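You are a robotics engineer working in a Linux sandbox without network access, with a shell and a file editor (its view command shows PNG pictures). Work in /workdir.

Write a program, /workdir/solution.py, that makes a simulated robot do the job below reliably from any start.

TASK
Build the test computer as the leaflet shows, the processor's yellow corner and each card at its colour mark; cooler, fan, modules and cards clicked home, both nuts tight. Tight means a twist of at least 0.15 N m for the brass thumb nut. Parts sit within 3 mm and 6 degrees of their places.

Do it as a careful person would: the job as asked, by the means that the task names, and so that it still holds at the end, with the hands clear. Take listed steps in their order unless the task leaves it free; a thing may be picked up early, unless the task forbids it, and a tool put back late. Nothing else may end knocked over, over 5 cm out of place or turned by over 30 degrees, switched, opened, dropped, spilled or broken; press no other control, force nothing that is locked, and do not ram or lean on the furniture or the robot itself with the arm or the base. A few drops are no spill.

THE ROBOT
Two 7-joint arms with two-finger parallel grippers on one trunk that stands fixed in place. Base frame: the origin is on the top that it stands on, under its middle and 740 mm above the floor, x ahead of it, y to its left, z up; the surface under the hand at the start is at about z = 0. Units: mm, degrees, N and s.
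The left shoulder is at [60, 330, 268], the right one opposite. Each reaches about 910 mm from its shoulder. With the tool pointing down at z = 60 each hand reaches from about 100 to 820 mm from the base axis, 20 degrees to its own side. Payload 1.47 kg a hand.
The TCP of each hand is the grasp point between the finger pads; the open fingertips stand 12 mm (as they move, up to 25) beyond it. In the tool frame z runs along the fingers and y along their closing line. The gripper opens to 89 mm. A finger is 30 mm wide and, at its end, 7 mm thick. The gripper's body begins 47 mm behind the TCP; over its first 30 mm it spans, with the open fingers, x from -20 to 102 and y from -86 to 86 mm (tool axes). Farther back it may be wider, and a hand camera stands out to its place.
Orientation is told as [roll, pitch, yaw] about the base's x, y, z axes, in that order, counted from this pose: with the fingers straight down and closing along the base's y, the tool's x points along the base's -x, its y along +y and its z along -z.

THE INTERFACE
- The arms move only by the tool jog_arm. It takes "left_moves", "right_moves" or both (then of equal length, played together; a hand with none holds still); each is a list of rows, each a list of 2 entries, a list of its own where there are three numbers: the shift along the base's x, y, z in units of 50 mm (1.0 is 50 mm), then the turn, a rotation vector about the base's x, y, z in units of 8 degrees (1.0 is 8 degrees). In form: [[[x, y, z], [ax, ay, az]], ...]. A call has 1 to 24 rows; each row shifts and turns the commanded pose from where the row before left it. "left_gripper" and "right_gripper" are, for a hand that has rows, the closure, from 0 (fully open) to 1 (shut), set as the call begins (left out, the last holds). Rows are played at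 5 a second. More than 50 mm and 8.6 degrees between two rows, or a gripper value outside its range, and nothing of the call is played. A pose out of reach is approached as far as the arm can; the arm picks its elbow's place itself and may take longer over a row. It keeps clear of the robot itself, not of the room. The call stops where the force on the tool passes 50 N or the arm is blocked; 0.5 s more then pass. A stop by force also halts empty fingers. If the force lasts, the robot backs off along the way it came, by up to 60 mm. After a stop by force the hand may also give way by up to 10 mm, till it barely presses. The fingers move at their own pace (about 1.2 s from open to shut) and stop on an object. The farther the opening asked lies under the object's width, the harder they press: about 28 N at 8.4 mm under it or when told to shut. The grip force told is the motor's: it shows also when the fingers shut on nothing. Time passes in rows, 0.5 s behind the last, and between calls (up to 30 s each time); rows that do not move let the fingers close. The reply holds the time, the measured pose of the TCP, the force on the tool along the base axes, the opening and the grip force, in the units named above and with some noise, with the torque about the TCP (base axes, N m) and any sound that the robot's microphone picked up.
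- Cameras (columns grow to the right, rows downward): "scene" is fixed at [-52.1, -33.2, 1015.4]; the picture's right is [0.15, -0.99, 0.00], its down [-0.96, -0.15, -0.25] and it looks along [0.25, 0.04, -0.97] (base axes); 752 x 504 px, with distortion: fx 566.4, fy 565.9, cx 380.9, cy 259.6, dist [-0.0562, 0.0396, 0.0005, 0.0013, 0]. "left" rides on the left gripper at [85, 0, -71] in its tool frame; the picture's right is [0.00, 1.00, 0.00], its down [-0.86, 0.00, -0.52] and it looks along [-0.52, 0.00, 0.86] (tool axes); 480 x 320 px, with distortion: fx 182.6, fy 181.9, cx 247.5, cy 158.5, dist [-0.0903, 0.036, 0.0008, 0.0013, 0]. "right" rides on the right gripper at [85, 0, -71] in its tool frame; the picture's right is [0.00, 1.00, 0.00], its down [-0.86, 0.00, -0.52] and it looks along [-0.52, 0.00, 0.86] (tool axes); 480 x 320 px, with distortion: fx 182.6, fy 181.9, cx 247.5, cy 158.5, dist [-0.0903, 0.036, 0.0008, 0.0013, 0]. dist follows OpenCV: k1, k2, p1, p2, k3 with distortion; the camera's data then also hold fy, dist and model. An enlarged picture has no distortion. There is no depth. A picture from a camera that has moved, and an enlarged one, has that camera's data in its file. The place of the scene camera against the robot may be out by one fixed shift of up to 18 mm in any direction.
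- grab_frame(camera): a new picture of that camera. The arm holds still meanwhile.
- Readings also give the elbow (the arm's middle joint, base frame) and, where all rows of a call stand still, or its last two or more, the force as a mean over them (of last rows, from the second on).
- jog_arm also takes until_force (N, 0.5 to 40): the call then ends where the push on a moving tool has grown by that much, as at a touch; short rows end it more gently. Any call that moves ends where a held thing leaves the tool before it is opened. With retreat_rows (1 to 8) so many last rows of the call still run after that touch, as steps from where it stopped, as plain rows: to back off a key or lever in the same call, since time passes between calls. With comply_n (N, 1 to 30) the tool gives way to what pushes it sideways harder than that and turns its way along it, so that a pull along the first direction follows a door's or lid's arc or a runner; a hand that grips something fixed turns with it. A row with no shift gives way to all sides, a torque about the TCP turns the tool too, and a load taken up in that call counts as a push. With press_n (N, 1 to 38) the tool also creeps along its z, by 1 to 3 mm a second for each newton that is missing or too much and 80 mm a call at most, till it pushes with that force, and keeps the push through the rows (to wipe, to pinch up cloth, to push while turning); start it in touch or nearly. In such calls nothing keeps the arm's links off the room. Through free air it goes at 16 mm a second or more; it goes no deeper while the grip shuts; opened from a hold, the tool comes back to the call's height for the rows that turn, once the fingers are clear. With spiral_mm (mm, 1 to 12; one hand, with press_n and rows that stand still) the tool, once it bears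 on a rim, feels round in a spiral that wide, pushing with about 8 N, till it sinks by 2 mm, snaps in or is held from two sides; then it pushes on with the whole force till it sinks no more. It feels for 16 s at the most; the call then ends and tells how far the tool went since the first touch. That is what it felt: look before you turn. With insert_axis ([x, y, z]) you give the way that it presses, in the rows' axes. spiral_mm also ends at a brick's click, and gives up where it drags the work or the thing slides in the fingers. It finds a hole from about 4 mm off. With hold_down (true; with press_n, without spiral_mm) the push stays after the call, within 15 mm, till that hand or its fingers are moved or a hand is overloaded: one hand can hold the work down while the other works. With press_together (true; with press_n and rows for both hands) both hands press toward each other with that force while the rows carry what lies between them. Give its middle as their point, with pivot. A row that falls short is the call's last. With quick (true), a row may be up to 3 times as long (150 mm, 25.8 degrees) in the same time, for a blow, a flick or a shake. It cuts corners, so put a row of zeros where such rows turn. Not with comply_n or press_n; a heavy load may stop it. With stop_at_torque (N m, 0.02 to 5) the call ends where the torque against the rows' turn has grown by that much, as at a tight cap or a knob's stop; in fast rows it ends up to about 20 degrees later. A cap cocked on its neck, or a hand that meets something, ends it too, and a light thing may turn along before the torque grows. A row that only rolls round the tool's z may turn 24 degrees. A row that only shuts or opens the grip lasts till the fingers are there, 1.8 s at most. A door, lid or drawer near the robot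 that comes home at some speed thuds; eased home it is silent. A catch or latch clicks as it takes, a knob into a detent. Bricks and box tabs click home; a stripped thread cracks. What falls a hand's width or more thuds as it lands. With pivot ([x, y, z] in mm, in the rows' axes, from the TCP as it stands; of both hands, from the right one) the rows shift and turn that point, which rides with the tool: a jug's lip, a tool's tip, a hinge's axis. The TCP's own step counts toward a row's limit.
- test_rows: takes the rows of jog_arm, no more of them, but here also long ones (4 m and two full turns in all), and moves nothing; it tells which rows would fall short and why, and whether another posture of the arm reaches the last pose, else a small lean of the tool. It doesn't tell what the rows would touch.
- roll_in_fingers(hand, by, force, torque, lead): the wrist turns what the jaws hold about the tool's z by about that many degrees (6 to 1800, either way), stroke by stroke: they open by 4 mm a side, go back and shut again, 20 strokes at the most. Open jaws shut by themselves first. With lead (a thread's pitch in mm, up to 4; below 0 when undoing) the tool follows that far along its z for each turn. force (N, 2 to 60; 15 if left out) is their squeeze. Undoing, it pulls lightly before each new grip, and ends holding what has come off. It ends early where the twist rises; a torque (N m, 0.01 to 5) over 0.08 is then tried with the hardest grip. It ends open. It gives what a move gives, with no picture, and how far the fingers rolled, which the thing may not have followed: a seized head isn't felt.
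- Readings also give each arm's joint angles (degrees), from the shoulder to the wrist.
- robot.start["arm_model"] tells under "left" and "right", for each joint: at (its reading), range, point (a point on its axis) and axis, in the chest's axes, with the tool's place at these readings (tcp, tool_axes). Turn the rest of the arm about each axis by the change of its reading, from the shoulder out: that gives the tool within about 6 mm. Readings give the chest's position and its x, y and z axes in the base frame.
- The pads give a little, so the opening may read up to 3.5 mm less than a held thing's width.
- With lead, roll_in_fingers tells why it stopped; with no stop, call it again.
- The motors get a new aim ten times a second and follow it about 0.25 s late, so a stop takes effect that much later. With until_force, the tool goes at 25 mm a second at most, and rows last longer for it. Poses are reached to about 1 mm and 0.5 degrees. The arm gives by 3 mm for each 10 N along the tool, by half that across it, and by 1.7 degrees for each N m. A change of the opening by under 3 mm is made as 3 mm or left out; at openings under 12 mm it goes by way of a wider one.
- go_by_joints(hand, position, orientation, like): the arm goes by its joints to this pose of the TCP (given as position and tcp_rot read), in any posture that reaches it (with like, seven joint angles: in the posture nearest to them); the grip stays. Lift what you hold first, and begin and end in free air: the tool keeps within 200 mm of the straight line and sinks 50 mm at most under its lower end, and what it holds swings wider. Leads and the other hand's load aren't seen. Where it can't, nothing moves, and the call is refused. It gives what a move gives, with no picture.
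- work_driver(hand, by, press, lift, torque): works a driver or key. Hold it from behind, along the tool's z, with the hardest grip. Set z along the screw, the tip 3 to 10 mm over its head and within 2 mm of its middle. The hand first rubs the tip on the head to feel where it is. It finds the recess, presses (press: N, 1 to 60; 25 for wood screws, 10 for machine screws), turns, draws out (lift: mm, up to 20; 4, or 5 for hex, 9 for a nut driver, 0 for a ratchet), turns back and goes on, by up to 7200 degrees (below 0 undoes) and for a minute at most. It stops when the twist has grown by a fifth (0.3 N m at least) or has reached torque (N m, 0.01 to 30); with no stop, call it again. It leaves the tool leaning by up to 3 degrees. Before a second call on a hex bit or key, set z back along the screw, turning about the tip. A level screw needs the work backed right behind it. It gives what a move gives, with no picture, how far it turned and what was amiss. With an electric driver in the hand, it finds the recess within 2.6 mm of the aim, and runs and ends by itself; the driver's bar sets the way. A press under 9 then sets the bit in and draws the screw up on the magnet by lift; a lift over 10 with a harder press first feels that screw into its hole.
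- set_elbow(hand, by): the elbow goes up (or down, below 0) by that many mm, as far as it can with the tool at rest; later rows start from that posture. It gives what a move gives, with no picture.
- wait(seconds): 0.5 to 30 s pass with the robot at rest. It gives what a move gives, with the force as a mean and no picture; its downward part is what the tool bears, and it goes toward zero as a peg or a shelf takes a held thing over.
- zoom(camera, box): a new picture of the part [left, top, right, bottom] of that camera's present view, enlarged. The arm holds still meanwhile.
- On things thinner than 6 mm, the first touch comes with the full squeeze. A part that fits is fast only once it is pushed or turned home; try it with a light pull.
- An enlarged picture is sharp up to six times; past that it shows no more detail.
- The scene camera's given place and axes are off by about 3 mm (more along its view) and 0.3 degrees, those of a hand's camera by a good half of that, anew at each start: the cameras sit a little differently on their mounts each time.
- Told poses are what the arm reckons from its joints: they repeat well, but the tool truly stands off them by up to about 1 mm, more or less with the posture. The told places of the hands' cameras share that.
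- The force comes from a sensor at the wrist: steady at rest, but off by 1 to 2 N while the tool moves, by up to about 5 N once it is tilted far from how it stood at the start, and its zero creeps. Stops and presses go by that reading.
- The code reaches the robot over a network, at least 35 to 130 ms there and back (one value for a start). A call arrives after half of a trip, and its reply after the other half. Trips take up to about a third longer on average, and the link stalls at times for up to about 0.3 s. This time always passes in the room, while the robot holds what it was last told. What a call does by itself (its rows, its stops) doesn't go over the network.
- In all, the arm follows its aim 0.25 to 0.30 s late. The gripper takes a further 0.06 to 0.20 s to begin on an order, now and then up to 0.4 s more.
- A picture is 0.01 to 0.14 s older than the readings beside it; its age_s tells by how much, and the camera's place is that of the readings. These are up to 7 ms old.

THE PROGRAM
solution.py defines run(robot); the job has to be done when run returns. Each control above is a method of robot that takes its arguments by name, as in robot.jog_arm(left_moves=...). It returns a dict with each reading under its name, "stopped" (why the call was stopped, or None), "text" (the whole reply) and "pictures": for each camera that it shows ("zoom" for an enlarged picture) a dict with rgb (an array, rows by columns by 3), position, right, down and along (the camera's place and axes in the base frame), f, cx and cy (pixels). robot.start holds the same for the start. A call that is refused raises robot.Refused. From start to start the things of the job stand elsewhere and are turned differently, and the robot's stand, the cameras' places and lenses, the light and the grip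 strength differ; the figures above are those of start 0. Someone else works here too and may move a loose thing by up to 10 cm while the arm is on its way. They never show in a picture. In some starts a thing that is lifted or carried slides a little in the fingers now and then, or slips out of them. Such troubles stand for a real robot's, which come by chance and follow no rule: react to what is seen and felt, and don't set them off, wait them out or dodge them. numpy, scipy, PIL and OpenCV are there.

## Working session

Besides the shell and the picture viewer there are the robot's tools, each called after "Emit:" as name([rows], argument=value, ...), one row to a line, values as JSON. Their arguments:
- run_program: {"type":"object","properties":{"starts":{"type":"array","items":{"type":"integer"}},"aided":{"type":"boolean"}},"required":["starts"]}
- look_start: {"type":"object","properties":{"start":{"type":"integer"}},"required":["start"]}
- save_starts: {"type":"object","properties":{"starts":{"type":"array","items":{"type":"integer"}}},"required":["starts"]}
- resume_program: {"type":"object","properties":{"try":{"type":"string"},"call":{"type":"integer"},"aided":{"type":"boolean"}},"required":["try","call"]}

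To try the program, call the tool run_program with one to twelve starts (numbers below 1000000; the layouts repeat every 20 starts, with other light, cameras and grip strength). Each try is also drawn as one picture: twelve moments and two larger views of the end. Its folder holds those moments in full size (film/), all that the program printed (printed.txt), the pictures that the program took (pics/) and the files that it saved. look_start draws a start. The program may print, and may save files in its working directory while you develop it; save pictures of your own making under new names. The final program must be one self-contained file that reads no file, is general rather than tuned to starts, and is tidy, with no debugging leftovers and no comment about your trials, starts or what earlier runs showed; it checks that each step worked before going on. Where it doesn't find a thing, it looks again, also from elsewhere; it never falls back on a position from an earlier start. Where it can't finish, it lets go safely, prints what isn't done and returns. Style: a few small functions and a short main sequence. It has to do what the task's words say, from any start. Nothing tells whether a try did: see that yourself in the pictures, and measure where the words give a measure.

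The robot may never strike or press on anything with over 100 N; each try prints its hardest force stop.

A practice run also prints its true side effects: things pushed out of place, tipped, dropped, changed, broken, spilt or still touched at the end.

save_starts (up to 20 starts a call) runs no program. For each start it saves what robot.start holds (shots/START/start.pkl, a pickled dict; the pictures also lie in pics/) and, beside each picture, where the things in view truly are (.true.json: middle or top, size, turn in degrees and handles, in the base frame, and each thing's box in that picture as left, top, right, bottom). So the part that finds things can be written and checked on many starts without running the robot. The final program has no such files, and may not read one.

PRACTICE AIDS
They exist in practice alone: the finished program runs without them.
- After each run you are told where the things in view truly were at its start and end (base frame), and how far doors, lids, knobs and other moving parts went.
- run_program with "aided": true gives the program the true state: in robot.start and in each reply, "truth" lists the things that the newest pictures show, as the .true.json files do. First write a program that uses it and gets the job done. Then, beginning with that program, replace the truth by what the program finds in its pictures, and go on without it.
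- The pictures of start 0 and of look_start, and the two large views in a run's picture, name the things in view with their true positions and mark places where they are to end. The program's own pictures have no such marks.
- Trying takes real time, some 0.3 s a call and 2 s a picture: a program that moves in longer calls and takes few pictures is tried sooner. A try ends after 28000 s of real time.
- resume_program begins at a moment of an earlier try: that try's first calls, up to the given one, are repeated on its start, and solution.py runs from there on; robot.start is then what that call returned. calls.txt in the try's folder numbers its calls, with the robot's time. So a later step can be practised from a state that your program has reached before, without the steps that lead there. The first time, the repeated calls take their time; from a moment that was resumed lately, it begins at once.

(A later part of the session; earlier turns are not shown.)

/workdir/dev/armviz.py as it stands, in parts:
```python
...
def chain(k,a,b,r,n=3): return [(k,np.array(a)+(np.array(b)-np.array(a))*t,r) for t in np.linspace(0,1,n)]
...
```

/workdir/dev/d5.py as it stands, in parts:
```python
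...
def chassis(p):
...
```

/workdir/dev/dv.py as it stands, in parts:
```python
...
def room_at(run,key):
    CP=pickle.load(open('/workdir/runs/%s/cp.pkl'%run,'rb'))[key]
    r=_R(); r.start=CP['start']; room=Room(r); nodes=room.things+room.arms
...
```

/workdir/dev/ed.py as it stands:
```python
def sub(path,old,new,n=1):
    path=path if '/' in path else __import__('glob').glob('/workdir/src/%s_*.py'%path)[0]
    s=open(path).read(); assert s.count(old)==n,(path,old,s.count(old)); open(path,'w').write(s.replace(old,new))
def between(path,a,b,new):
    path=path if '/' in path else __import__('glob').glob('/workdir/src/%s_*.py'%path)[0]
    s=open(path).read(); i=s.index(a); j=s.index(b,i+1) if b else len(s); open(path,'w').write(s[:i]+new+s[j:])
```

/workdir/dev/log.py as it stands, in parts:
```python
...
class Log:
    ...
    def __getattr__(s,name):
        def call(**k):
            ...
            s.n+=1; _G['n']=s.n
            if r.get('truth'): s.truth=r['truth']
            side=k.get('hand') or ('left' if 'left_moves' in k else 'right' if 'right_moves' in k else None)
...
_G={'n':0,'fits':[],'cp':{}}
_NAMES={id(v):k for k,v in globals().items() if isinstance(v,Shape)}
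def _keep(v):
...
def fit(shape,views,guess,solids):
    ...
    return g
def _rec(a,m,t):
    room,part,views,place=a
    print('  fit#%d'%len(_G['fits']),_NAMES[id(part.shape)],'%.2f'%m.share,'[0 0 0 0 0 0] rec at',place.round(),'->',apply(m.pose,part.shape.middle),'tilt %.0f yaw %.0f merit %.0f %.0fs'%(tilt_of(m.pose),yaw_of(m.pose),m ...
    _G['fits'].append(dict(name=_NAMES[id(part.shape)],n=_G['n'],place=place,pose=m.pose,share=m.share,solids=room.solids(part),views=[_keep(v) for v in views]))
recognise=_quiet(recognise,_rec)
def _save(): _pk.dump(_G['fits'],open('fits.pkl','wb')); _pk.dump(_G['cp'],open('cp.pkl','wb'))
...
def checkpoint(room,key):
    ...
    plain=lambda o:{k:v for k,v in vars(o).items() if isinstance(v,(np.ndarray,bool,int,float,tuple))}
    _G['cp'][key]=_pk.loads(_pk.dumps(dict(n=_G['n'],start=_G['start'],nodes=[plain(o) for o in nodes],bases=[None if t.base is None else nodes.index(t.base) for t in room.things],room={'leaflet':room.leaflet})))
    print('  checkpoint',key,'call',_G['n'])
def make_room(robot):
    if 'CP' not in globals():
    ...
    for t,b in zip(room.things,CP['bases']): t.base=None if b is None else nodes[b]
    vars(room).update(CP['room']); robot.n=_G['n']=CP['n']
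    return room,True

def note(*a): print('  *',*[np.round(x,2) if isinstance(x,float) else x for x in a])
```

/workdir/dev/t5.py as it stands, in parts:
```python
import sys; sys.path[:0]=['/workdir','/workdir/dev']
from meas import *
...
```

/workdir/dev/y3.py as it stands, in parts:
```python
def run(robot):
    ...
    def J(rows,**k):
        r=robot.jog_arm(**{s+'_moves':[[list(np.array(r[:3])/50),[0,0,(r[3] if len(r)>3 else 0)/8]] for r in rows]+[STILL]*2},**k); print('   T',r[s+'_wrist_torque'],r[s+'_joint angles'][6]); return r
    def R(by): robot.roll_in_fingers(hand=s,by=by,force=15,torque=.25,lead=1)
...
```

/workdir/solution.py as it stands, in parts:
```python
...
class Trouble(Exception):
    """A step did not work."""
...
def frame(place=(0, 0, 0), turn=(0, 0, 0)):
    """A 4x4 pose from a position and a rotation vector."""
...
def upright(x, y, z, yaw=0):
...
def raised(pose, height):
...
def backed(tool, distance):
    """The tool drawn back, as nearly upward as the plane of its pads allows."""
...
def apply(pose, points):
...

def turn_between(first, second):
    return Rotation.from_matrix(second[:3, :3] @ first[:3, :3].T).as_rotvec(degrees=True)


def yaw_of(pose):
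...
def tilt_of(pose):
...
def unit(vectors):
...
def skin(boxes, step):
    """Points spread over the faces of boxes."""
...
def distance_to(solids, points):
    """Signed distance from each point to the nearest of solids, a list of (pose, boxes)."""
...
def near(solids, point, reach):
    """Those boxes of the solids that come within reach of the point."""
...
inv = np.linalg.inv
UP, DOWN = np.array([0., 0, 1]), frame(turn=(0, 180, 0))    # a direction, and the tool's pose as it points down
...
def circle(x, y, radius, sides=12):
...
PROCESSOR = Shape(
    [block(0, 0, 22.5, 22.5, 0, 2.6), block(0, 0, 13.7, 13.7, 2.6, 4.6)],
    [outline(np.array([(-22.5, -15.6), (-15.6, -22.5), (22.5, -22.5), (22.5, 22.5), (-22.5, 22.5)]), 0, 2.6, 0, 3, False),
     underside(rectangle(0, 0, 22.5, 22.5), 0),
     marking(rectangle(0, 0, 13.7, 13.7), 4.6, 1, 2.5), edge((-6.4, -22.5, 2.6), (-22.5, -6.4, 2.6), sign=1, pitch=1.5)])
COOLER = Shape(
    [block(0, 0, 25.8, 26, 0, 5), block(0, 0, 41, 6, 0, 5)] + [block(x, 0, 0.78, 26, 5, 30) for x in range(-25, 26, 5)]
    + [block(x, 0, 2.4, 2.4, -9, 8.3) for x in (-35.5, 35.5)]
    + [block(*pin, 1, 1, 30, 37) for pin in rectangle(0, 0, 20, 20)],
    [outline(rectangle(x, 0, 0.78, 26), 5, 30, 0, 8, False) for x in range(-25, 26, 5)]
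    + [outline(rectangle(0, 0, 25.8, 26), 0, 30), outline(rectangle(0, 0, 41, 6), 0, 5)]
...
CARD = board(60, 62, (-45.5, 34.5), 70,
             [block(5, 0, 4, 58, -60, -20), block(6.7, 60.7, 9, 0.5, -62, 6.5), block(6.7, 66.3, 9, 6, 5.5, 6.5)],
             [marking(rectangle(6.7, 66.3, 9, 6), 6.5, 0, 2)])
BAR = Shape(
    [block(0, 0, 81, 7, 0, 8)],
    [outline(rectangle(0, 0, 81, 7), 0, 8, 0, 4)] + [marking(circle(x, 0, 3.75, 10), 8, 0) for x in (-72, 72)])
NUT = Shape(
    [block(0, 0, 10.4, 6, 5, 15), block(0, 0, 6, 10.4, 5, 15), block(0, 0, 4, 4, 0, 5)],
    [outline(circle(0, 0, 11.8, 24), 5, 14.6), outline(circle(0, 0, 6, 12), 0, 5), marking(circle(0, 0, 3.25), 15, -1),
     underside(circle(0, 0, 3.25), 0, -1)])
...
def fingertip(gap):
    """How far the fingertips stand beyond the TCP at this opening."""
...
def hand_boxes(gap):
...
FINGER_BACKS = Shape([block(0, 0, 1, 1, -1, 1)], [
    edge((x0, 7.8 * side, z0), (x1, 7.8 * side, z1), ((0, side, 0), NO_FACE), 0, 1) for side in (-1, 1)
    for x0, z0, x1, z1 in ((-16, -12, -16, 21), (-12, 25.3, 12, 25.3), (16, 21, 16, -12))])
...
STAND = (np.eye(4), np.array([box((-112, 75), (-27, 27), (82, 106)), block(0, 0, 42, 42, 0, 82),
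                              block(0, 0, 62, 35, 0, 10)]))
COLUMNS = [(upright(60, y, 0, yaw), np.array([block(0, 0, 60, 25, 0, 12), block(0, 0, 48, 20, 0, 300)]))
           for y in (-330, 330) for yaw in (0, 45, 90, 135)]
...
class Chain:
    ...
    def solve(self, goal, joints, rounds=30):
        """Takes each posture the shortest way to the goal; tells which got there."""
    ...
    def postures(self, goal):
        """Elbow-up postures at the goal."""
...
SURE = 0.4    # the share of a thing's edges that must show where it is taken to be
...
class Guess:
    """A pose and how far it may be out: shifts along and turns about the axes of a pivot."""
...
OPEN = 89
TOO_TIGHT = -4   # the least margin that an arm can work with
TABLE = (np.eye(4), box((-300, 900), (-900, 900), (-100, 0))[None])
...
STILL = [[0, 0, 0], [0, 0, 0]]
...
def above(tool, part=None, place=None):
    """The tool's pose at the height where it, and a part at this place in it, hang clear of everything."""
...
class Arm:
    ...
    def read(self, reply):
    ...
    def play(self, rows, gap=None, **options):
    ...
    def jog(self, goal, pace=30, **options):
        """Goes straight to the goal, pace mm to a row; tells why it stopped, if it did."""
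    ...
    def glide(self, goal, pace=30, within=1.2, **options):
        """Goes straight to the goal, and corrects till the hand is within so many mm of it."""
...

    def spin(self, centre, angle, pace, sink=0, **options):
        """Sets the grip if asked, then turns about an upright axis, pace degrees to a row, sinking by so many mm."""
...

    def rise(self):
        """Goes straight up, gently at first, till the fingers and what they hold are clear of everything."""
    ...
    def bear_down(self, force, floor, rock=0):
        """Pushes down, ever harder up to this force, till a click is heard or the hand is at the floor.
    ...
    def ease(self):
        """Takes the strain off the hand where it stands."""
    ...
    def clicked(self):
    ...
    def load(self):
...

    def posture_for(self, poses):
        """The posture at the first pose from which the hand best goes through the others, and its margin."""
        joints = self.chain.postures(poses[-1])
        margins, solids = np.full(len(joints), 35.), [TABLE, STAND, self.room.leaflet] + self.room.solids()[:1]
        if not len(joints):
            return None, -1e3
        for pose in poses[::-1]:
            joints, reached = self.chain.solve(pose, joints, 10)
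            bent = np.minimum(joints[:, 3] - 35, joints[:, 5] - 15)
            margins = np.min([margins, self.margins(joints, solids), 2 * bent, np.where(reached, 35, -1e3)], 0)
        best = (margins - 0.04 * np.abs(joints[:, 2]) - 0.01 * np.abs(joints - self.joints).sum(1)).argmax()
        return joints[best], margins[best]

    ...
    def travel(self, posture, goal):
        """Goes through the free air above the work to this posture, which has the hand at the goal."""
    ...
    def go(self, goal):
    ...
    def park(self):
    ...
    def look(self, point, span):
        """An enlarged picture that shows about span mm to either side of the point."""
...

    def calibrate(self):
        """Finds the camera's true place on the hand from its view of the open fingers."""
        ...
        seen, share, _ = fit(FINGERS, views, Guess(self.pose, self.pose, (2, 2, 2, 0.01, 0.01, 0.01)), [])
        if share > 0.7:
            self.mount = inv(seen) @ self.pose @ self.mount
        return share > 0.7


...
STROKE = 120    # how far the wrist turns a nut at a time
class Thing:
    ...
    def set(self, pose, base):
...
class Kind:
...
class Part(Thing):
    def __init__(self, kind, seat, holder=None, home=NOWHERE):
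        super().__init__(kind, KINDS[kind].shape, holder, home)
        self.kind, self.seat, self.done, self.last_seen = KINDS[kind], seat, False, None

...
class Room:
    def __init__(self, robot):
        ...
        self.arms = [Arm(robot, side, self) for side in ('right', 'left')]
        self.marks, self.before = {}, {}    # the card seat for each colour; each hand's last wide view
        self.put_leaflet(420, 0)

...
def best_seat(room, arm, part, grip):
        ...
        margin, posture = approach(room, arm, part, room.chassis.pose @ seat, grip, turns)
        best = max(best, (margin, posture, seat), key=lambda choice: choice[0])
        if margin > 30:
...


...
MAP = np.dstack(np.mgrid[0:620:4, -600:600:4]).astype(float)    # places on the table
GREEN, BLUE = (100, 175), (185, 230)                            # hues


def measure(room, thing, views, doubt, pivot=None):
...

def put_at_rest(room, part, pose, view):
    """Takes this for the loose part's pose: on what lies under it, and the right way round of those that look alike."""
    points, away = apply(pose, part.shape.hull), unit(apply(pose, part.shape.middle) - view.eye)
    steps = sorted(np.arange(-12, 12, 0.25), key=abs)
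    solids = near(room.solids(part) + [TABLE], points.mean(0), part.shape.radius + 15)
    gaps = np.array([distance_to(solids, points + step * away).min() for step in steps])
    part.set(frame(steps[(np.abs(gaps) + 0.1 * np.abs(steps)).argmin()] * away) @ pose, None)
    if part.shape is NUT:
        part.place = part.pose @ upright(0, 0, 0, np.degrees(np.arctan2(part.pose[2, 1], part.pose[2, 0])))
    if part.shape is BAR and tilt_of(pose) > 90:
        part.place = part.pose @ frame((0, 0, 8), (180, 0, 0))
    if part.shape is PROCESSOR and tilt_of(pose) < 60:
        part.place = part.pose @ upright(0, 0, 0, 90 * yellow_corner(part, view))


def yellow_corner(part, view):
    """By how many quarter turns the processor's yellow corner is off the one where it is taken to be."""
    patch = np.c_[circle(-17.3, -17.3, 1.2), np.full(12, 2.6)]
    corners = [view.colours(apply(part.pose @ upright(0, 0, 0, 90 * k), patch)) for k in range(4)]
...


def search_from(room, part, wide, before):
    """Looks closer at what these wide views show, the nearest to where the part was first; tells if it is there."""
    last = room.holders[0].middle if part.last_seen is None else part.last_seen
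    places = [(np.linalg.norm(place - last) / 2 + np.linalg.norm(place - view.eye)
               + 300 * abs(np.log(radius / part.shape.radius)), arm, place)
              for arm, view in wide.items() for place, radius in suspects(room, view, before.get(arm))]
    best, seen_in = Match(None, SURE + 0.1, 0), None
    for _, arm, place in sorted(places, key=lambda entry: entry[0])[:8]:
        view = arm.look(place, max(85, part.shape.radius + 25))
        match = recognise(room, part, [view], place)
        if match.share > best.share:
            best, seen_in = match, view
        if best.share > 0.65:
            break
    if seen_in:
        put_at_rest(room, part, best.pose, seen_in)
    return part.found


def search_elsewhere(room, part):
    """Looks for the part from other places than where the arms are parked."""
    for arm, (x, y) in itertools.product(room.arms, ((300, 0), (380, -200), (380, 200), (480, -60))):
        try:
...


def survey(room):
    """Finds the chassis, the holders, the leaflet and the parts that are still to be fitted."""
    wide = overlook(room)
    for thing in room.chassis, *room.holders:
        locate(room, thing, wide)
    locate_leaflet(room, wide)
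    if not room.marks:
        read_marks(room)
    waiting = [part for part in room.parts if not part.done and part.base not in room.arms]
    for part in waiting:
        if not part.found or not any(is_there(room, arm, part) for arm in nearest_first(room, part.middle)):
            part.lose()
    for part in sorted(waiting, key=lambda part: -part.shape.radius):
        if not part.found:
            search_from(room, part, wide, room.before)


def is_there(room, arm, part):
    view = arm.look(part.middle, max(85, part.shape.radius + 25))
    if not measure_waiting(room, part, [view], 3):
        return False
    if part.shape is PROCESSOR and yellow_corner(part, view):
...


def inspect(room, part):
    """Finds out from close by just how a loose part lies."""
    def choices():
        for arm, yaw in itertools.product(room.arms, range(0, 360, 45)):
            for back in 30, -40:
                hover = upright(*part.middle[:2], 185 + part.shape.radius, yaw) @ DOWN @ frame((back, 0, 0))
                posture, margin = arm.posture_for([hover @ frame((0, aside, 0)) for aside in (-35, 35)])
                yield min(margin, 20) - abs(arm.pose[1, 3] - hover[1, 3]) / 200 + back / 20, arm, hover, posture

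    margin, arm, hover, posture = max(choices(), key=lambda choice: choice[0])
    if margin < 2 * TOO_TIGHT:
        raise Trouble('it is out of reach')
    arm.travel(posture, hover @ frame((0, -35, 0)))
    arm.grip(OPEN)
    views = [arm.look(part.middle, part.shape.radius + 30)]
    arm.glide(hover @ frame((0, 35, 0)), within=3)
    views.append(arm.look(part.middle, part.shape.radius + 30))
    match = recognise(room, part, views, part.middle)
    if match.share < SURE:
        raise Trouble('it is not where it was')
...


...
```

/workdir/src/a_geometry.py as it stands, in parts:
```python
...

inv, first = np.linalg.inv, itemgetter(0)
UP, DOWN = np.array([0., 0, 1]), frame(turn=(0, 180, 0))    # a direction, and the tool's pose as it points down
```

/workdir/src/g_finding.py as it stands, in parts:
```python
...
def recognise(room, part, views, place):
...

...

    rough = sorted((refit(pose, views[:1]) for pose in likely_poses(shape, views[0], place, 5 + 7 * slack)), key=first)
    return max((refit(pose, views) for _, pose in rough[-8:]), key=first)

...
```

```bash
cd /workdir && cat > /tmp/e.py <<'E'
import sys; sys.path.insert(0,'/workdir/dev'); from ed import *
# geometry / naming
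sub('a','def turn_between(first, second):\n    return Rotation.from_matrix(second[:3, :3] @ first[:3, :3].T)','def turn_between(start, end):\n    return Rotation.from_matrix(end[:3, :3] @ start[:3, :3].T)')
sub('a','inv, first = np.linalg.inv, itemgetter(0)','inv, by_worth = np.linalg.inv, itemgetter(0)')
sub('g','key=first)','key=by_worth)',2)
# motion
sub('e','''    def posture_for(self, poses):
        """The posture at the first pose from which the hand best goes through the others, and its margin."""
        joints = self.chain.postures(poses[-1])
        margins, solids = np.full(len(joints), 35.), [TABLE, STAND, self.room.leaflet] + self.room.solids()[:1]
        if not len(joints):
            return None, -1e3
        for pose in poses[::-1]:
            joints, reached = self.chain.solve(pose, joints, 10)
            bent = np.minimum(joints[:, 3] - 35, joints[:, 5] - 15)
            margins = np.min([margins, self.margins(joints, solids), 2 * bent, np.where(reached, 35, -1e3)], 0)
        best''','''    def follow(self, joints, poses):
        """Where these postures end as the hand goes through the poses, and their least margins on the way."""
        margins, solids = np.full(len(joints), 35.), [TABLE, STAND, self.room.leaflet] + self.room.solids()[:1]
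        for pose in poses:
            joints, reached = self.chain.solve(pose, joints, 10)
            bent = np.minimum(joints[:, 3] - 35, joints[:, 5] - 15)
            margins = np.min([margins, self.margins(joints, solids), 2 * bent, np.where(reached, 35, -1e3)], 0)
        return joints, margins

    def posture_for(self, poses):
        """The posture at the first pose from which the hand best goes through the others, and its margin."""
        joints = self.chain.postures(poses[-1])
        if not len(joints):
            return None, -1e3
        joints, margins = self.follow(joints, poses[::-1])
        best''')
sub('e','''    def calibrate(self):''','''    def look_twice(self, point, *spans):
        """For each span, two views of the point from either side of where the hand is."""
        pairs = [[self.aim @ frame((0, aside, 0)) for aside in pair] for pair in ((-25, 25), (-40, 0), (40, 0))]
        views = []
        for pose in max(pairs, key=lambda pair: min(self.follow(self.joints[None], pair)[1][0], 10)):
            self.glide(pose, within=3)
            views.append([self.look(point, span) for span in spans])
        return list(zip(*views))

    def calibrate(self):''')
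sub('e','''        if share > 0.7:
            self.mount = inv(seen) @ self.pose @ self.mount
        return share > 0.7
''','''        if share > 0.7:
            self.mount = inv(seen) @ self.pose @ self.mount
''')
sub('e','''    def spin(self''','''    def touch(self, goal, force=4):
        """Goes slowly toward the goal till something pushes back; tells how far above the goal it ended."""
        self.jog(goal, 2, until_force=force)
        return self.pose[2, 3] - goal[2, 3]

    def spin(self''')
sub('f','''        best = max(best, (margin, posture, seat), key=lambda choice: choice[0])''','''        best = max(best, (margin, posture, seat), key=by_worth)''')
sub('f',"self.kind, self.seat, self.done, self.last_seen = KINDS[kind], seat, False, None","self.kind, self.seat, self.done, self.last_seen = KINDS[kind], seat, False, None")
# finding
between('g','def put_at_rest(','def yellow_corner(','''def put_at_rest(room, part, pose, view):
    """Takes this for the loose part's pose: on what lies under it, and the right way round of those that look alike."""
    middle = apply(pose, part.shape.middle)
    if part.shape is BAR and tilt_of(pose) > 90:
        pose = pose @ frame((0, 0, 8), (180, 0, 0))
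    if tilt_of(pose) < 7:
        pose = upright(*middle, yaw_of(pose)) @ frame(-part.shape.middle)
    points, away = apply(pose, part.shape.hull), unit(middle - view.eye)
    steps, solids = np.arange(-12, 12, 0.25), near(room.solids(part) + [TABLE], middle, part.shape.radius + 15)
    gaps = np.array([distance_to(solids, points + step * away).min() for step in steps])
    part.set(frame(steps[(np.abs(gaps) + 0.1 * np.abs(steps)).argmin()] * away) @ pose, None)
    if part.shape is NUT:
        part.place = part.pose @ upright(0, 0, 0, np.degrees(np.arctan2(pose[2, 1], pose[2, 0])))
    if part.shape is PROCESSOR and tilt_of(pose) < 60:
        part.place = part.pose @ upright(0, 0, 0, 90 * yellow_corner(part, view))


''')
between('g','def search_from(','def search_elsewhere(','''def search_from(room, part, wide, before):
    """Looks closer at what these wide views show, the likeliest first; tells whether the part is there."""
    last, places = room.holders[0].middle if part.last_seen is None else part.last_seen, []
    for arm, view in wide.items():
        for place, radius in suspects(room, view, before.get(arm)):
            size = np.exp(-abs(np.log(max(radius, 1) / part.shape.radius)))
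            far = np.linalg.norm(place - last) / 2 + np.linalg.norm(place - view.eye)
            if size > 0.35:
                places.append((far - 400 * size, min(1.5 * size, 1), arm, place))
    best = LIKELY, None, None
    for _, size, arm, place in sorted(places, key=by_worth)[:8]:
        view = arm.look(place, max(85, part.shape.radius + 25))
        worth, pose = recognise(room, part, [view], place)
        best = max(best, (worth * size, pose, view), key=by_worth)
        if best[0] > 0.35:
            break
    if best[2]:
        put_at_rest(room, part, *best[1:])
    return part.found


''')
sub('g','GREEN, BLUE = (100, 175), (185, 230)                            # hues\n','GREEN, BLUE = (100, 175), (185, 230)                            # hues\nLIKELY = 0.1                                                    # how surely a loose part must be recognised\n')
between('g','def survey(','def is_there(','''def survey(room):
    """Finds the chassis, the holders, the leaflet and the parts that wait to be fitted."""
    for arm in room.arms:
        if arm.mount is arm.told_mount and arm.gap > OPEN - 1:
            arm.calibrate()
    wide = overlook(room)
    for thing in room.chassis, *room.holders:
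        locate(room, thing, wide)
    locate_leaflet(room, wide)
    if not room.marks:
        read_marks(room)
    waiting = [part for part in room.parts if part.base not in (room.chassis, *room.arms)]
    for part in waiting:
        if not part.found or not any(is_there(room, arm, part) for arm in nearest_first(room, part.middle)):
            part.lose()
    for part in sorted(waiting, key=lambda part: (part.shape is NUT, part.shape is COOLER)):
        if not part.found:
            search_from(room, part, wide, room.before)


''')
between('g','def inspect(',None,'''def inspect(room, part):
    """Finds out from close by just how a loose part lies."""
    def choices():
        for arm, yaw, back in itertools.product(room.arms, range(0, 360, 45), (30, -40)):
            hover = upright(*part.middle[:2], 175 + part.shape.radius, yaw) @ DOWN @ frame((back, 0, 0))
            posture, margin = arm.posture_for([hover])
            yield margin + back / 10 - np.abs(hover - arm.pose)[:2].sum() / 100, arm, hover, posture

    worth, arm, hover, posture = max(choices(), key=by_worth)
    if worth < -20:
        raise Trouble('it is out of reach')
    arm.travel(posture, hover)
    arm.grip(OPEN)
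    views, = arm.look_twice(part.middle, part.shape.radius + 30)
    worth, pose = recognise(room, part, views, part.middle)
    if worth < LIKELY:
        raise Trouble('it is not where it was')
    put_at_rest(room, part, pose, views[0])
''')
sub('f','''        self.marks, self.before = {}, {}    # the card seat for each colour; each hand's last wide view
''','''        self.marks, self.before = {}, {}    # the card seat for each colour; each hand's last wide view
''')
E
python3 /tmp/e.py
cat > src/h_taking.py <<'E'


# ---------------------------------------------------------------- taking the parts

LEANS = range(-30, 76, 5)    # about the closing line; above 0 the hand's camera is on the upper side


def holds(arm, part):
    return max(part.kind.width - 3.5, 0.7) < arm.gap < part.kind.width + 3


def lowest(tool, gap):
    return apply(tool, skin(hand_boxes(gap), 200))[:, 2].min()


def loose_grips(part):
    """Grips for a part that lies askew: as deep as its bed allows, and leaning toward its own upright."""
    kind, bed = part.kind, apply(part.pose, part.shape.hull)[:, 2].min()
    tip = fingertip(kind.width)
    for yaw, pitch, aside, higher in itertools.product(kind.grip_yaws, range(-180, 180, 10), (-6, 0, 6), (0, 4)):
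        tool = part.pose @ upright(*part.shape.middle, yaw) @ DOWN @ frame(turn=(0, pitch, 0)) @ frame((aside, 0, 15 - tip))
        lean, askew = np.degrees(np.arcsin(tool[2, :2]))
        if tool[2, 2] < 0 and -32 < lean < 50 and abs(askew) < 35:
            tool = backed(tool, max(bed + 2 - lowest(tool, kind.width), 0) + higher)
            x, _, z = apply(inv(tool), part.middle)
            depth, left = tip - z, max(LEANS[0] - pitch, pitch - 55, 0)
            if depth > 0:
                worth = 3 * min(depth, 12) - abs(x) + x * np.sin(np.radians(pitch)) * 1.5
                yield worth - left - 0.1 * abs(pitch) - 0.2 * abs(lean) - abs(askew), inv(part.pose) @ tool


def best_grip(room, part, grips, for_seat):
    """The arm, grip and first posture that leave most room at the part, and at its seat if it is to go there."""
    best = -1e3, None
    for worth, grip in sorted(grips, key=by_worth, reverse=True):
        for arm in room.arms:
            most = worth - 0.02 * abs(part.pose[1, 3] - arm.chain.points[0, 1])
            needed = max(25 + best[0] - most, TOO_TIGHT)
            if needed < 25:
                margin, posture = approach(room, arm, part, part.pose, grip)
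                if for_seat and margin > needed:
                    margin = min(margin, best_seat(room, arm, part, grip)[0])
                if margin > needed:
                    best = most + min(margin - 25, 0), (arm, grip, posture)
    return best[1]


def pick(room, part, arm, grip, posture):
    """Closes in on the part, looking again at each stage, takes it and lifts it clear."""
    shape, views = part.shape, []
    note('pick', arm.side, 'tilt', tilt_of(part.pose), 'tool tilt', tilt_of(part.pose @ grip @ DOWN), 'mid', apply(inv(grip), shape.middle)) #DEV
    arm.travel(posture, above(backed(part.pose @ grip, 50), part, inv(grip)))
    arm.grip(part.kind.opening)
    clear = apply(part.pose, shape.skin)[:, 2].max() + 12 - lowest(part.pose @ grip, arm.gap)
    for span, doubt in (40, 3), (5, 1):
        views = views[:part.kind.is_board] + [arm.look(part.middle, shape.radius + span)]
        if not measure_waiting(room, part, views, doubt):
            raise Trouble('it is not where it was')
        arm.glide(backed(part.pose @ grip, clear), until_force=8)
    arm.glide(backed(part.pose @ grip, 3), within=0.7, until_force=6)
    if arm.touch(part.pose @ grip) > 2.5:
        raise Trouble('the fingers met something')
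    arm.grip(0)
    if not holds(arm, part):
        raise Trouble('the fingers missed it')
    part.base, part.place = arm, frame((inv(arm.pose) @ part.pose @ grip)[:3, 3] * (1, 0, 1)) @ inv(grip)
    arm.rise()


def free_spots(room, part):
    """Places on the table with much room round them and in easy reach of both hands, each after its worth."""
    spots = MAP[35:115:5, 40:261:5].reshape(-1, 2) @ np.eye(2, 3) + 5 * UP
    free = distance_to(room.solids(part) + COLUMNS + [STAND, room.leaflet], spots) - part.shape.radius
    away = np.linalg.norm(spots[:, None, :2] - [arm.chain.points[0, :2] for arm in room.arms], axis=2)
    worth = np.minimum(free, 70) - 0.3 * np.maximum(np.abs(away - 480) - 170, 0).sum(1) - 1e3 * (free < 15)
    for _ in range(8):
        best = worth.argmax()
        yield worth[best], spots[best] * (1, 1, 0)
        worth[np.linalg.norm(spots - spots[best], axis=1) < 50] -= 100


def lay_down(room, arm, part):
    """Sets the held part on a free place of the table, as nearly upright as the hand can."""
    def choices():
        spots = list(free_spots(room, part))
        for lean in LEANS:
            tool = DOWN @ frame(turn=(0, lean, 0))
            bottom = apply(tool @ part.place, part.shape.hull)[:, 2].min()
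            drop = max(bottom + 1.5 - lowest(tool, arm.gap), 0)
            tool = frame(-apply(tool @ part.place, part.shape.middle) * (1, 1, 0) + (drop - bottom) * UP) @ tool
            for (worth, spot), yaw in itertools.product(spots, range(0, 360, 30)):
                yield worth / 3 - tilt_of(tool @ part.place) - drop - 0.1 * abs(lean), upright(*spot, yaw) @ tool

    for _, tool in sorted(choices(), key=by_worth, reverse=True):
        margin, posture = approach(room, arm, part, tool @ part.place, inv(part.place))
        if margin > 12:
            break
    else:
        raise Trouble('there is no room to set it down')
    note('lay', tool[:3, 3], 'tool tilt', tilt_of(tool @ DOWN), 'part tilt', tilt_of(tool @ part.place), 'margin', margin) #DEV
    arm.travel(posture, above(backed(tool, 50), part, part.place))
    arm.glide(backed(tool, 25), within=3, until_force=8)
    arm.touch(backed(tool, -3), 2.5)
    part.set(part.pose, None)
    arm.grip(part.kind.opening)
    arm.rise()


def take(room, part):
    """Gets the part into a hand, in a grip in which it can be fitted; first rights or moves it if need be."""
    for _ in range(4):
        if not part.found:
            search_elsewhere(room, part)
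        if part.base is None:
            inspect(room, part)
        room.before = overlook(room)
        choice = tilt_of(part.pose) < 30 and best_grip(room, part, part.kind.grips(), True)
        if choice:
            return pick(room, part, *choice)
        choice = not part.kind.is_board and best_grip(room, part, loose_grips(part), False)
        if not choice:
            break
        pick(room, part, *choice)
        lay_down(room, choice[0], part)
    raise Trouble('no hand can take it to its place')
E
cat > src/i_fitting.py <<'E'


# ---------------------------------------------------------------- fitting the parts

SLIDES = (1.5, 0.3, 1.5, 0.3, 2, 0.3), (4, 0.3, 7, 0.3, 4, 0.3), (5, 0.3, 7, 0.3, 14, 0.3)    # in the fingers
PAD = frame((0, 0, 17))
TWIST = 0.2    # N m, for the nuts


def measure_held(part, views, fingers, across=1.):
    """Corrects the part's place in the fingers, where it may have slid."""
    for doubt in SLIDES:
        guess = Guess(fingers @ part.place, fingers @ PAD, np.array(doubt) * (1, across, 1, 1, 1, across))
        pose, share, _ = fit(part.shape, views, guess, [])
        if share > SURE:
            part.place = inv(fingers) @ pose
            return
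    raise Trouble('it is not seen in the fingers')


def show(room, arm, part):
    """Shows a board to the other hand's camera, since its own sees it edge on; a card's colour tells its seat."""
    mirror = arm.chain.mirror
    arm.go(upright(330, 30 * mirror, 290, 180 - 17.4 * mirror) @ DOWN)
    view = room.other(arm).look(apply(arm.pose, (0, 0, 28)), part.shape.radius + 15)
    fingers, share, _ = fit(FINGER_BACKS, [view], Guess(arm.pose, arm.pose, (1.5, 0.01, 1.5, 0.01, 0.01, 0.01)), [])
    if share < SURE:
        raise Trouble('the fingers are not to be seen')
    view.hand = [(fingers, hand_boxes(arm.gap))]
    measure_held(part, [view], fingers, 0.03)
    if part.shape is CARD:
        pose, faces = fingers @ part.place, np.mgrid[-1:2:2, -50:51:10, -54:0:6].reshape(3, -1).T
        part.seat = room.marks[main_colour([view], apply(pose, faces), [(pose, CARD.boxes)])]


def line_up(room, arm, part):
    """Brings the part to just over its seat, measuring both on the way; gives the seat's pose on the chassis."""
    def seated():
        return room.chassis.pose @ seat @ inv(part.place)

    if part.kind.is_board:
        show(room, arm, part)
    margin, posture, seat = best_seat(room, arm, part, inv(part.place))
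    note('seat', margin, yaw_of(seat)) #DEV
    if margin < 2 * TOO_TIGHT:
        if not part.kind.is_board:
            lay_down(room, arm, part)
        raise Trouble('its seat cannot be reached in this grip')
    arm.travel(posture, above(backed(seated(), 50), part, part.place))
    views, = arm.look_twice(apply(room.chassis.pose, part.seat), 110)
    if not measure(room, room.chassis, views, (2.5, 2.5, 0.5, 0.1, 0.1, 1)):
        raise Trouble('the chassis is not where it was')
    if not part.kind.is_board:
        measure_held(part, [arm.look(part.middle, part.shape.radius + 10)], arm.pose)
    arm.glide(above(seated(), part, part.place), within=2)
    arm.glide(raised(seated(), part.kind.entry + 10), until_force=8)
    views = [arm.look(apply(room.chassis.pose, part.seat), 75)]
    if not part.kind.is_board:
        measure_held(part, views, arm.pose)
    measure(room, room.chassis, views, (0.3, 0.3, 0.2, 0.05, 0.05, 0.1))
    arm.glide(raised(seated(), part.kind.entry + 2), within=0.5, until_force=6)
    return seat


def click_in(arm, part, seated):
    arm.sounds = ''
    height = arm.touch(raised(seated, -4)) - 4
    note('touch', height) #DEV
    arm.bear_down(part.kind.force, seated[2, 3] - 4, 6 * part.kind.is_board)
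    arm.ease()
    note('press', arm.clicked(), (inv(seated) @ arm.pose)[:3, 3]) #DEV
    return arm.clicked()


def feel_in(arm, part, seated):
    """Lowers the part till it, or the fingers, come to rest; tries a little to the side while it sits on a rim."""
    for x, y in (0, 0), *circle(0, 0, 1.2, 4), *circle(0, 0, 2.2, 8):
        arm.glide(frame((x, y, part.kind.entry + 2)) @ seated, 4, within=0.5)
        height = arm.touch(frame((x, y, -4)) @ seated) - 4
        note('touch', height) #DEV
        if height < 7.5:
            arm.ease()
            return True
    return False


def start_thread(arm, part, seated):
    """Turns the nut under a light push till a light pull shows that the thread has taken it."""
    unloaded, stud = arm.force, apply(seated, part.place[:3, 3])
    height = arm.touch(raised(seated, 2)) + 2
    note('touch', height) #DEV
    for _ in range(2):
        for _ in range(4):
            if arm.spin(stud, -STROKE / 4, 6, np.clip(0.5 * (9 - arm.force[2] + unloaded[2]), -2, 3)):
                return False
        arm.ease()
        pushed = arm.force
        arm.jog(raised(arm.aim, 3), 1)
        held = pushed[2] - arm.force[2] > 2.5 and unloaded[2] - arm.force[2] > 2
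        note('pull', arm.pose[2, 3] - seated[2, 3], arm.force - unloaded) #DEV
        if held:
            arm.ease()
            return True
        arm.spin(stud, STROKE, 20)
    return False


def put(room, part):
    """Puts the held part in its place and lets go of it."""
    arm = part.base
    seat = line_up(room, arm, part)
    insert = click_in if part.kind.force else start_thread if part.shape is NUT else feel_in
    if not insert(arm, part, room.chassis.pose @ seat @ inv(part.place)):
        raise Trouble('it did not go in')
    part.base, part.place = room.chassis, seat
    arm.grip(part.kind.width + 8)
    return arm


def tighten(room, part, arm):
    """Runs the nut down its stud, stroke by stroke, till it takes the twist."""
    pads = part.pose @ upright(0, 0, 6.5 + fingertip(part.kind.width))
    stud, gap = pads[:3, 3], part.kind.width + 8
    arm.spin(stud, STROKE, 20)
    arm.glide(upright(*stud, yaw_of(arm.aim @ DOWN)) @ DOWN, 3, until_force=6)
    start = arm.aim
    for _ in range(30):
        stopped = arm.spin(stud, -STROKE, 7, gap=0, stop_at_torque=TWIST)
        note('T', arm.reply[arm.side + '_wrist_torque']) #DEV
        arm.play([STILL], gap)
        if stopped:
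            return 'torque' in stopped
        arm.spin(stud, STROKE, 20)
    return False


def check_seat(room, part, arm):
    """Measures a part that has been let go against the chassis, from the same two places."""
    seat, (wide, close) = part.place, arm.look_twice(part.middle, 110, part.shape.radius + 15)
    seen = measure(room, room.chassis, wide, (1, 1, 0.3, 0.05, 0.05, 0.5))
    seen = seen and measure(room, part, close, (1.5, 1.5, 1.5, 2, 2, 2))
    off = inv(seat) @ part.place
    note('check', off[:3, 3], turn_between(np.eye(4), off)) #DEV
    if not seen or np.abs(off[:3, 3]).max() > 1.5 or tilt_of(off) > 3:
        if part.shape is NUT:
            part.place = seat
        else:
            part.set(part.pose, None)
        raise Trouble('it does not sit right')
E
cat > src/j_main.py <<'E'


# ---------------------------------------------------------------- the job

ATTEMPTS = 7


def draw_back(room):
    """Sees what the hands still hold, and lifts them clear of the work."""
    for arm in room.arms:
        arm.call('wait', seconds=0.5)
        arm.aim, load = arm.pose, arm.load()
        if load and not holds(arm, load):
            load.lose()
        if not arm.load() and arm.gap < OPEN - 10:
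            arm.grip(arm.gap + 10)
        arm.rise()


def install(room, part):
    if part.base not in room.arms:
        take(room, part)
    arm = put(room, part)
    if part.shape is NUT and not tighten(room, part, arm):
        raise Trouble('it does not get tight')
    arm.rise()
    if not part.kind.force:
        check_seat(room, part, arm)


def persist(room, part):
    """Installs the part; after any trouble it looks at everything afresh and tries again."""
    for attempt in range(ATTEMPTS):
        try:
            if attempt:
                draw_back(room)
                if part.base is None:
                    part.lose()
            if attempt or not room.marks:
                survey(room)
            install(room, part)
            return True
        except (Trouble, room.robot.Refused) as trouble:
            print(f'{part.name}: {trouble}')
    return False


def finish(room):
    """Sets down what a hand still holds and takes both hands away from the work."""
    try:
        draw_back(room)
        for arm in room.arms:
            if arm.load():
                lay_down(room, arm, arm.load())
            arm.park()
    except (Trouble, room.robot.Refused) as trouble:
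        print(f'While drawing back: {trouble}')


def run(robot):
    room = Room(robot)
    left = list(itertools.dropwhile(lambda part: persist(room, part), room.parts))
    finish(room)
    print('Not done: ' + ', '.join(part.name for part in left) if left else 'The computer is built.')
E
cat > dev/build.py <<'E'
import sys,glob,pickle,base64,zlib,re
parts=sorted(glob.glob('/workdir/src/[a-y]_*.py')); args=sys.argv[1:]
text=''.join(open(p).read() for p in parts)
if not args: text=''.join(l for l in text.splitlines(True) if not l.rstrip().endswith('#DEV'))
if '--resume' in args:
    i=args.index('--resume'); run,key=args[i+1:i+3]; del args[i:i+3]
    cps=pickle.load(open('/workdir/runs/%s/cp.pkl'%run,'rb')); cp=cps[int(key) if key.isdigit() else key]
    text+='\nimport pickle,base64,zlib\nCP=pickle.loads(zlib.decompress(base64.b64decode(%r)))\n'%base64.b64encode(zlib.compress(pickle.dumps(cp))).decode()
    print('resume at call',cp['n'])
for extra in args: text+='\n\n'+(open(extra).read() if extra.endswith('.py') else extra)+'\n'
open('/workdir/solution.py','w').write(text)
print(len(text.splitlines()),'lines')
E
python3 - <<'E'
import sys; sys.path.insert(0,'/workdir/dev'); from ed import *
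P='/workdir/dev/log.py'
between(P,'def _rec(','recognise=_quiet','''def _rec(a,m,t):
    room,part,views,place=a; w,pose=m
    print('  rec#%d'%len(_G['fits']),_NAMES[id(part.shape)],'%.2f'%w,'x%d'%len(views),apply(pose,part.shape.middle).round(),'tilt %.0f'%tilt_of(pose))
    _G['fits'].append(dict(name=_NAMES[id(part.shape)],n=_G['n'],place=place,pose=pose,share=w,solids=room.solids(part),views=[_keep(v) for v in views],truth=_G.get('truth')))
''')
sub(P,"if r.get('truth'): s.truth=r['truth']","if r.get('truth'): s.truth=_G['truth']=r['truth']")
sub(P,"room={'leaflet':room.leaflet})))","room={'leaflet':room.leaflet,'marks':room.marks},calibrated=[a.mount is not a.told_mount for a in room.arms],key=key)))")
sub(P,"    print('  checkpoint',key,'call',_G['n'])\n","")
sub(P,"vars(room).update(CP['room']); robot.n","for a in room.arms: a.read(now)\n    vars(room).update(CP['room']); robot.n")
E
cat > dev/x7.py <<'E'
_persist,_survey=persist,survey
def survey(room):
    _survey(room); k='s%d'%_G['n']; checkpoint(room,k); note('surveyed',k,[p.name for p in room.parts if not p.found])
_overlook=overlook
def overlook(room):
    w=_overlook(room); _G['cp']['wide%d'%_G['n']]={a.side:_keep(v) for a,v in w.items()}; return w
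def run(robot):
    robot=Log(robot); t0=_tm.time(); left=[]
    try:
        room,resumed=make_room(robot)
        for k,part in enumerate(room.parts):
            if part.done or k in globals().get('SKIP',()): continue
            if k>globals().get('LAST',99): break
            print('==',k,part.name,'call',_G['n']); checkpoint(room,k)
            if resumed and part.base is not None and not room.before: room.before={}
            part.done=_persist(room,part)
            if not part.done: left.append(k); break
        finish(room)
    except Exception: _tb.print_exc(); left.append('crash')
    _save(); print('RESULT',left or 'built','real %.0f'%(_tm.time()-t0),' '*3000+'.')
E
python3 dev/build.py dev/log.py dev/x7.py && python3 -c "
import solution" && python3 -m pyflakes solution.py 2>&1 | head
```

```text
1669 lines
python3.13: No module named pyflakes
```

Emit:
run_program(starts=[42], aided=true)

```text
start 42: the program ran to its end; ended at 1650 s after 1089 calls; force stops 0; side effects: none; picture: runs/036_start42/film.png
truly, at the start (base frame, mm): test computer chassis middle [333.0, 66.0, 59.0], turned -179.0 degrees; processor middle [324.0, -219.0, 22.0], turned -91.0 degrees; clamp bar middle [347.0, 232.0, 23.0], turned -10.0 degrees; processor cooler middle [312.0, -102.0, 23.0], turned -22.0 degrees; cooler fan middle [323.0, -291.0, 20.0], turned -91.0 degrees; regulator module middle [390.0, -345.0, 33.0], turned -91.0 degrees; memory module middle [268.0, -243.0, 28.0], turned -91.0 degrees; memory module middle [236.0, -243.0, 28.0], turned -91.0 degrees; video card middle [371.0, 366.0, 52.0], turned -100.0 degrees; sound card middle [363.0, 322.0, 52.0], turned -100.0 degrees; modem card middle [355.0, 278.0, 52.0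], turned -100.0 degrees; brass thumb nut middle [244.0, -350.0, 18.0], turned 89.0 degrees; brass thumb nut middle [300.0, -351.0, 18.0], turned 89.0 degrees; computer leaflet middle [629.0, -109.0, 133.0], turned -88.0 degrees; chip holder middle [333.0, -279.0, 14.0], turned -91.0 degrees; card holder middle [362.0, 300.0, 14.0], turned -100.0 degrees
truly, at the end (base frame, mm): test computer chassis middle [333.0, 66.0, 59.0], turned -179.0 degrees; clamp bar middle [383.0, -25.0, 102.0], turned -179.0 degrees; processor cooler middle [278.0, 40.0, 42.0], turned -179.0 degrees; cooler fan middle [278.0, 40.0, 65.0], turned -179.0 degrees; regulator module middle [216.0, 39.0, 39.0], turned -179.0 degrees; memory module middle [262.0, 127.0, 32.0], turned -179.0 degrees; memory module middle [262.0, 151.0, 33.0], turned 1.0 degrees; video card middle [422.0, 41.0, 59.0], turned -179.0 degrees; sound card middle [382.0, 40.0, 59.0], turned -179.0 degrees; modem card middle [341.0, 39.0, 59.0], turned -179.0 degrees; brass thumb nut middle [247.0, -349.0, 18.0], turned 89.0 degrees; brass thumb nut middle [438.0, -119.0, 8.0], turned -105.0 degrees
                                                                                                                                                                                                                                                                                                                                                                                                                                                                                                                                                                                                                                                                                                                                                                                                                                                                                                                                                                                                                                                                                                                                                                                                                                                                        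                                                                                                                                                                                                                                                                                                                                                                                                                                                                                                                                                                                                                                                                                                                                                                                                                                                                                                                                                                                                                                                                                                                                                                                                                                                                                                                          .
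```

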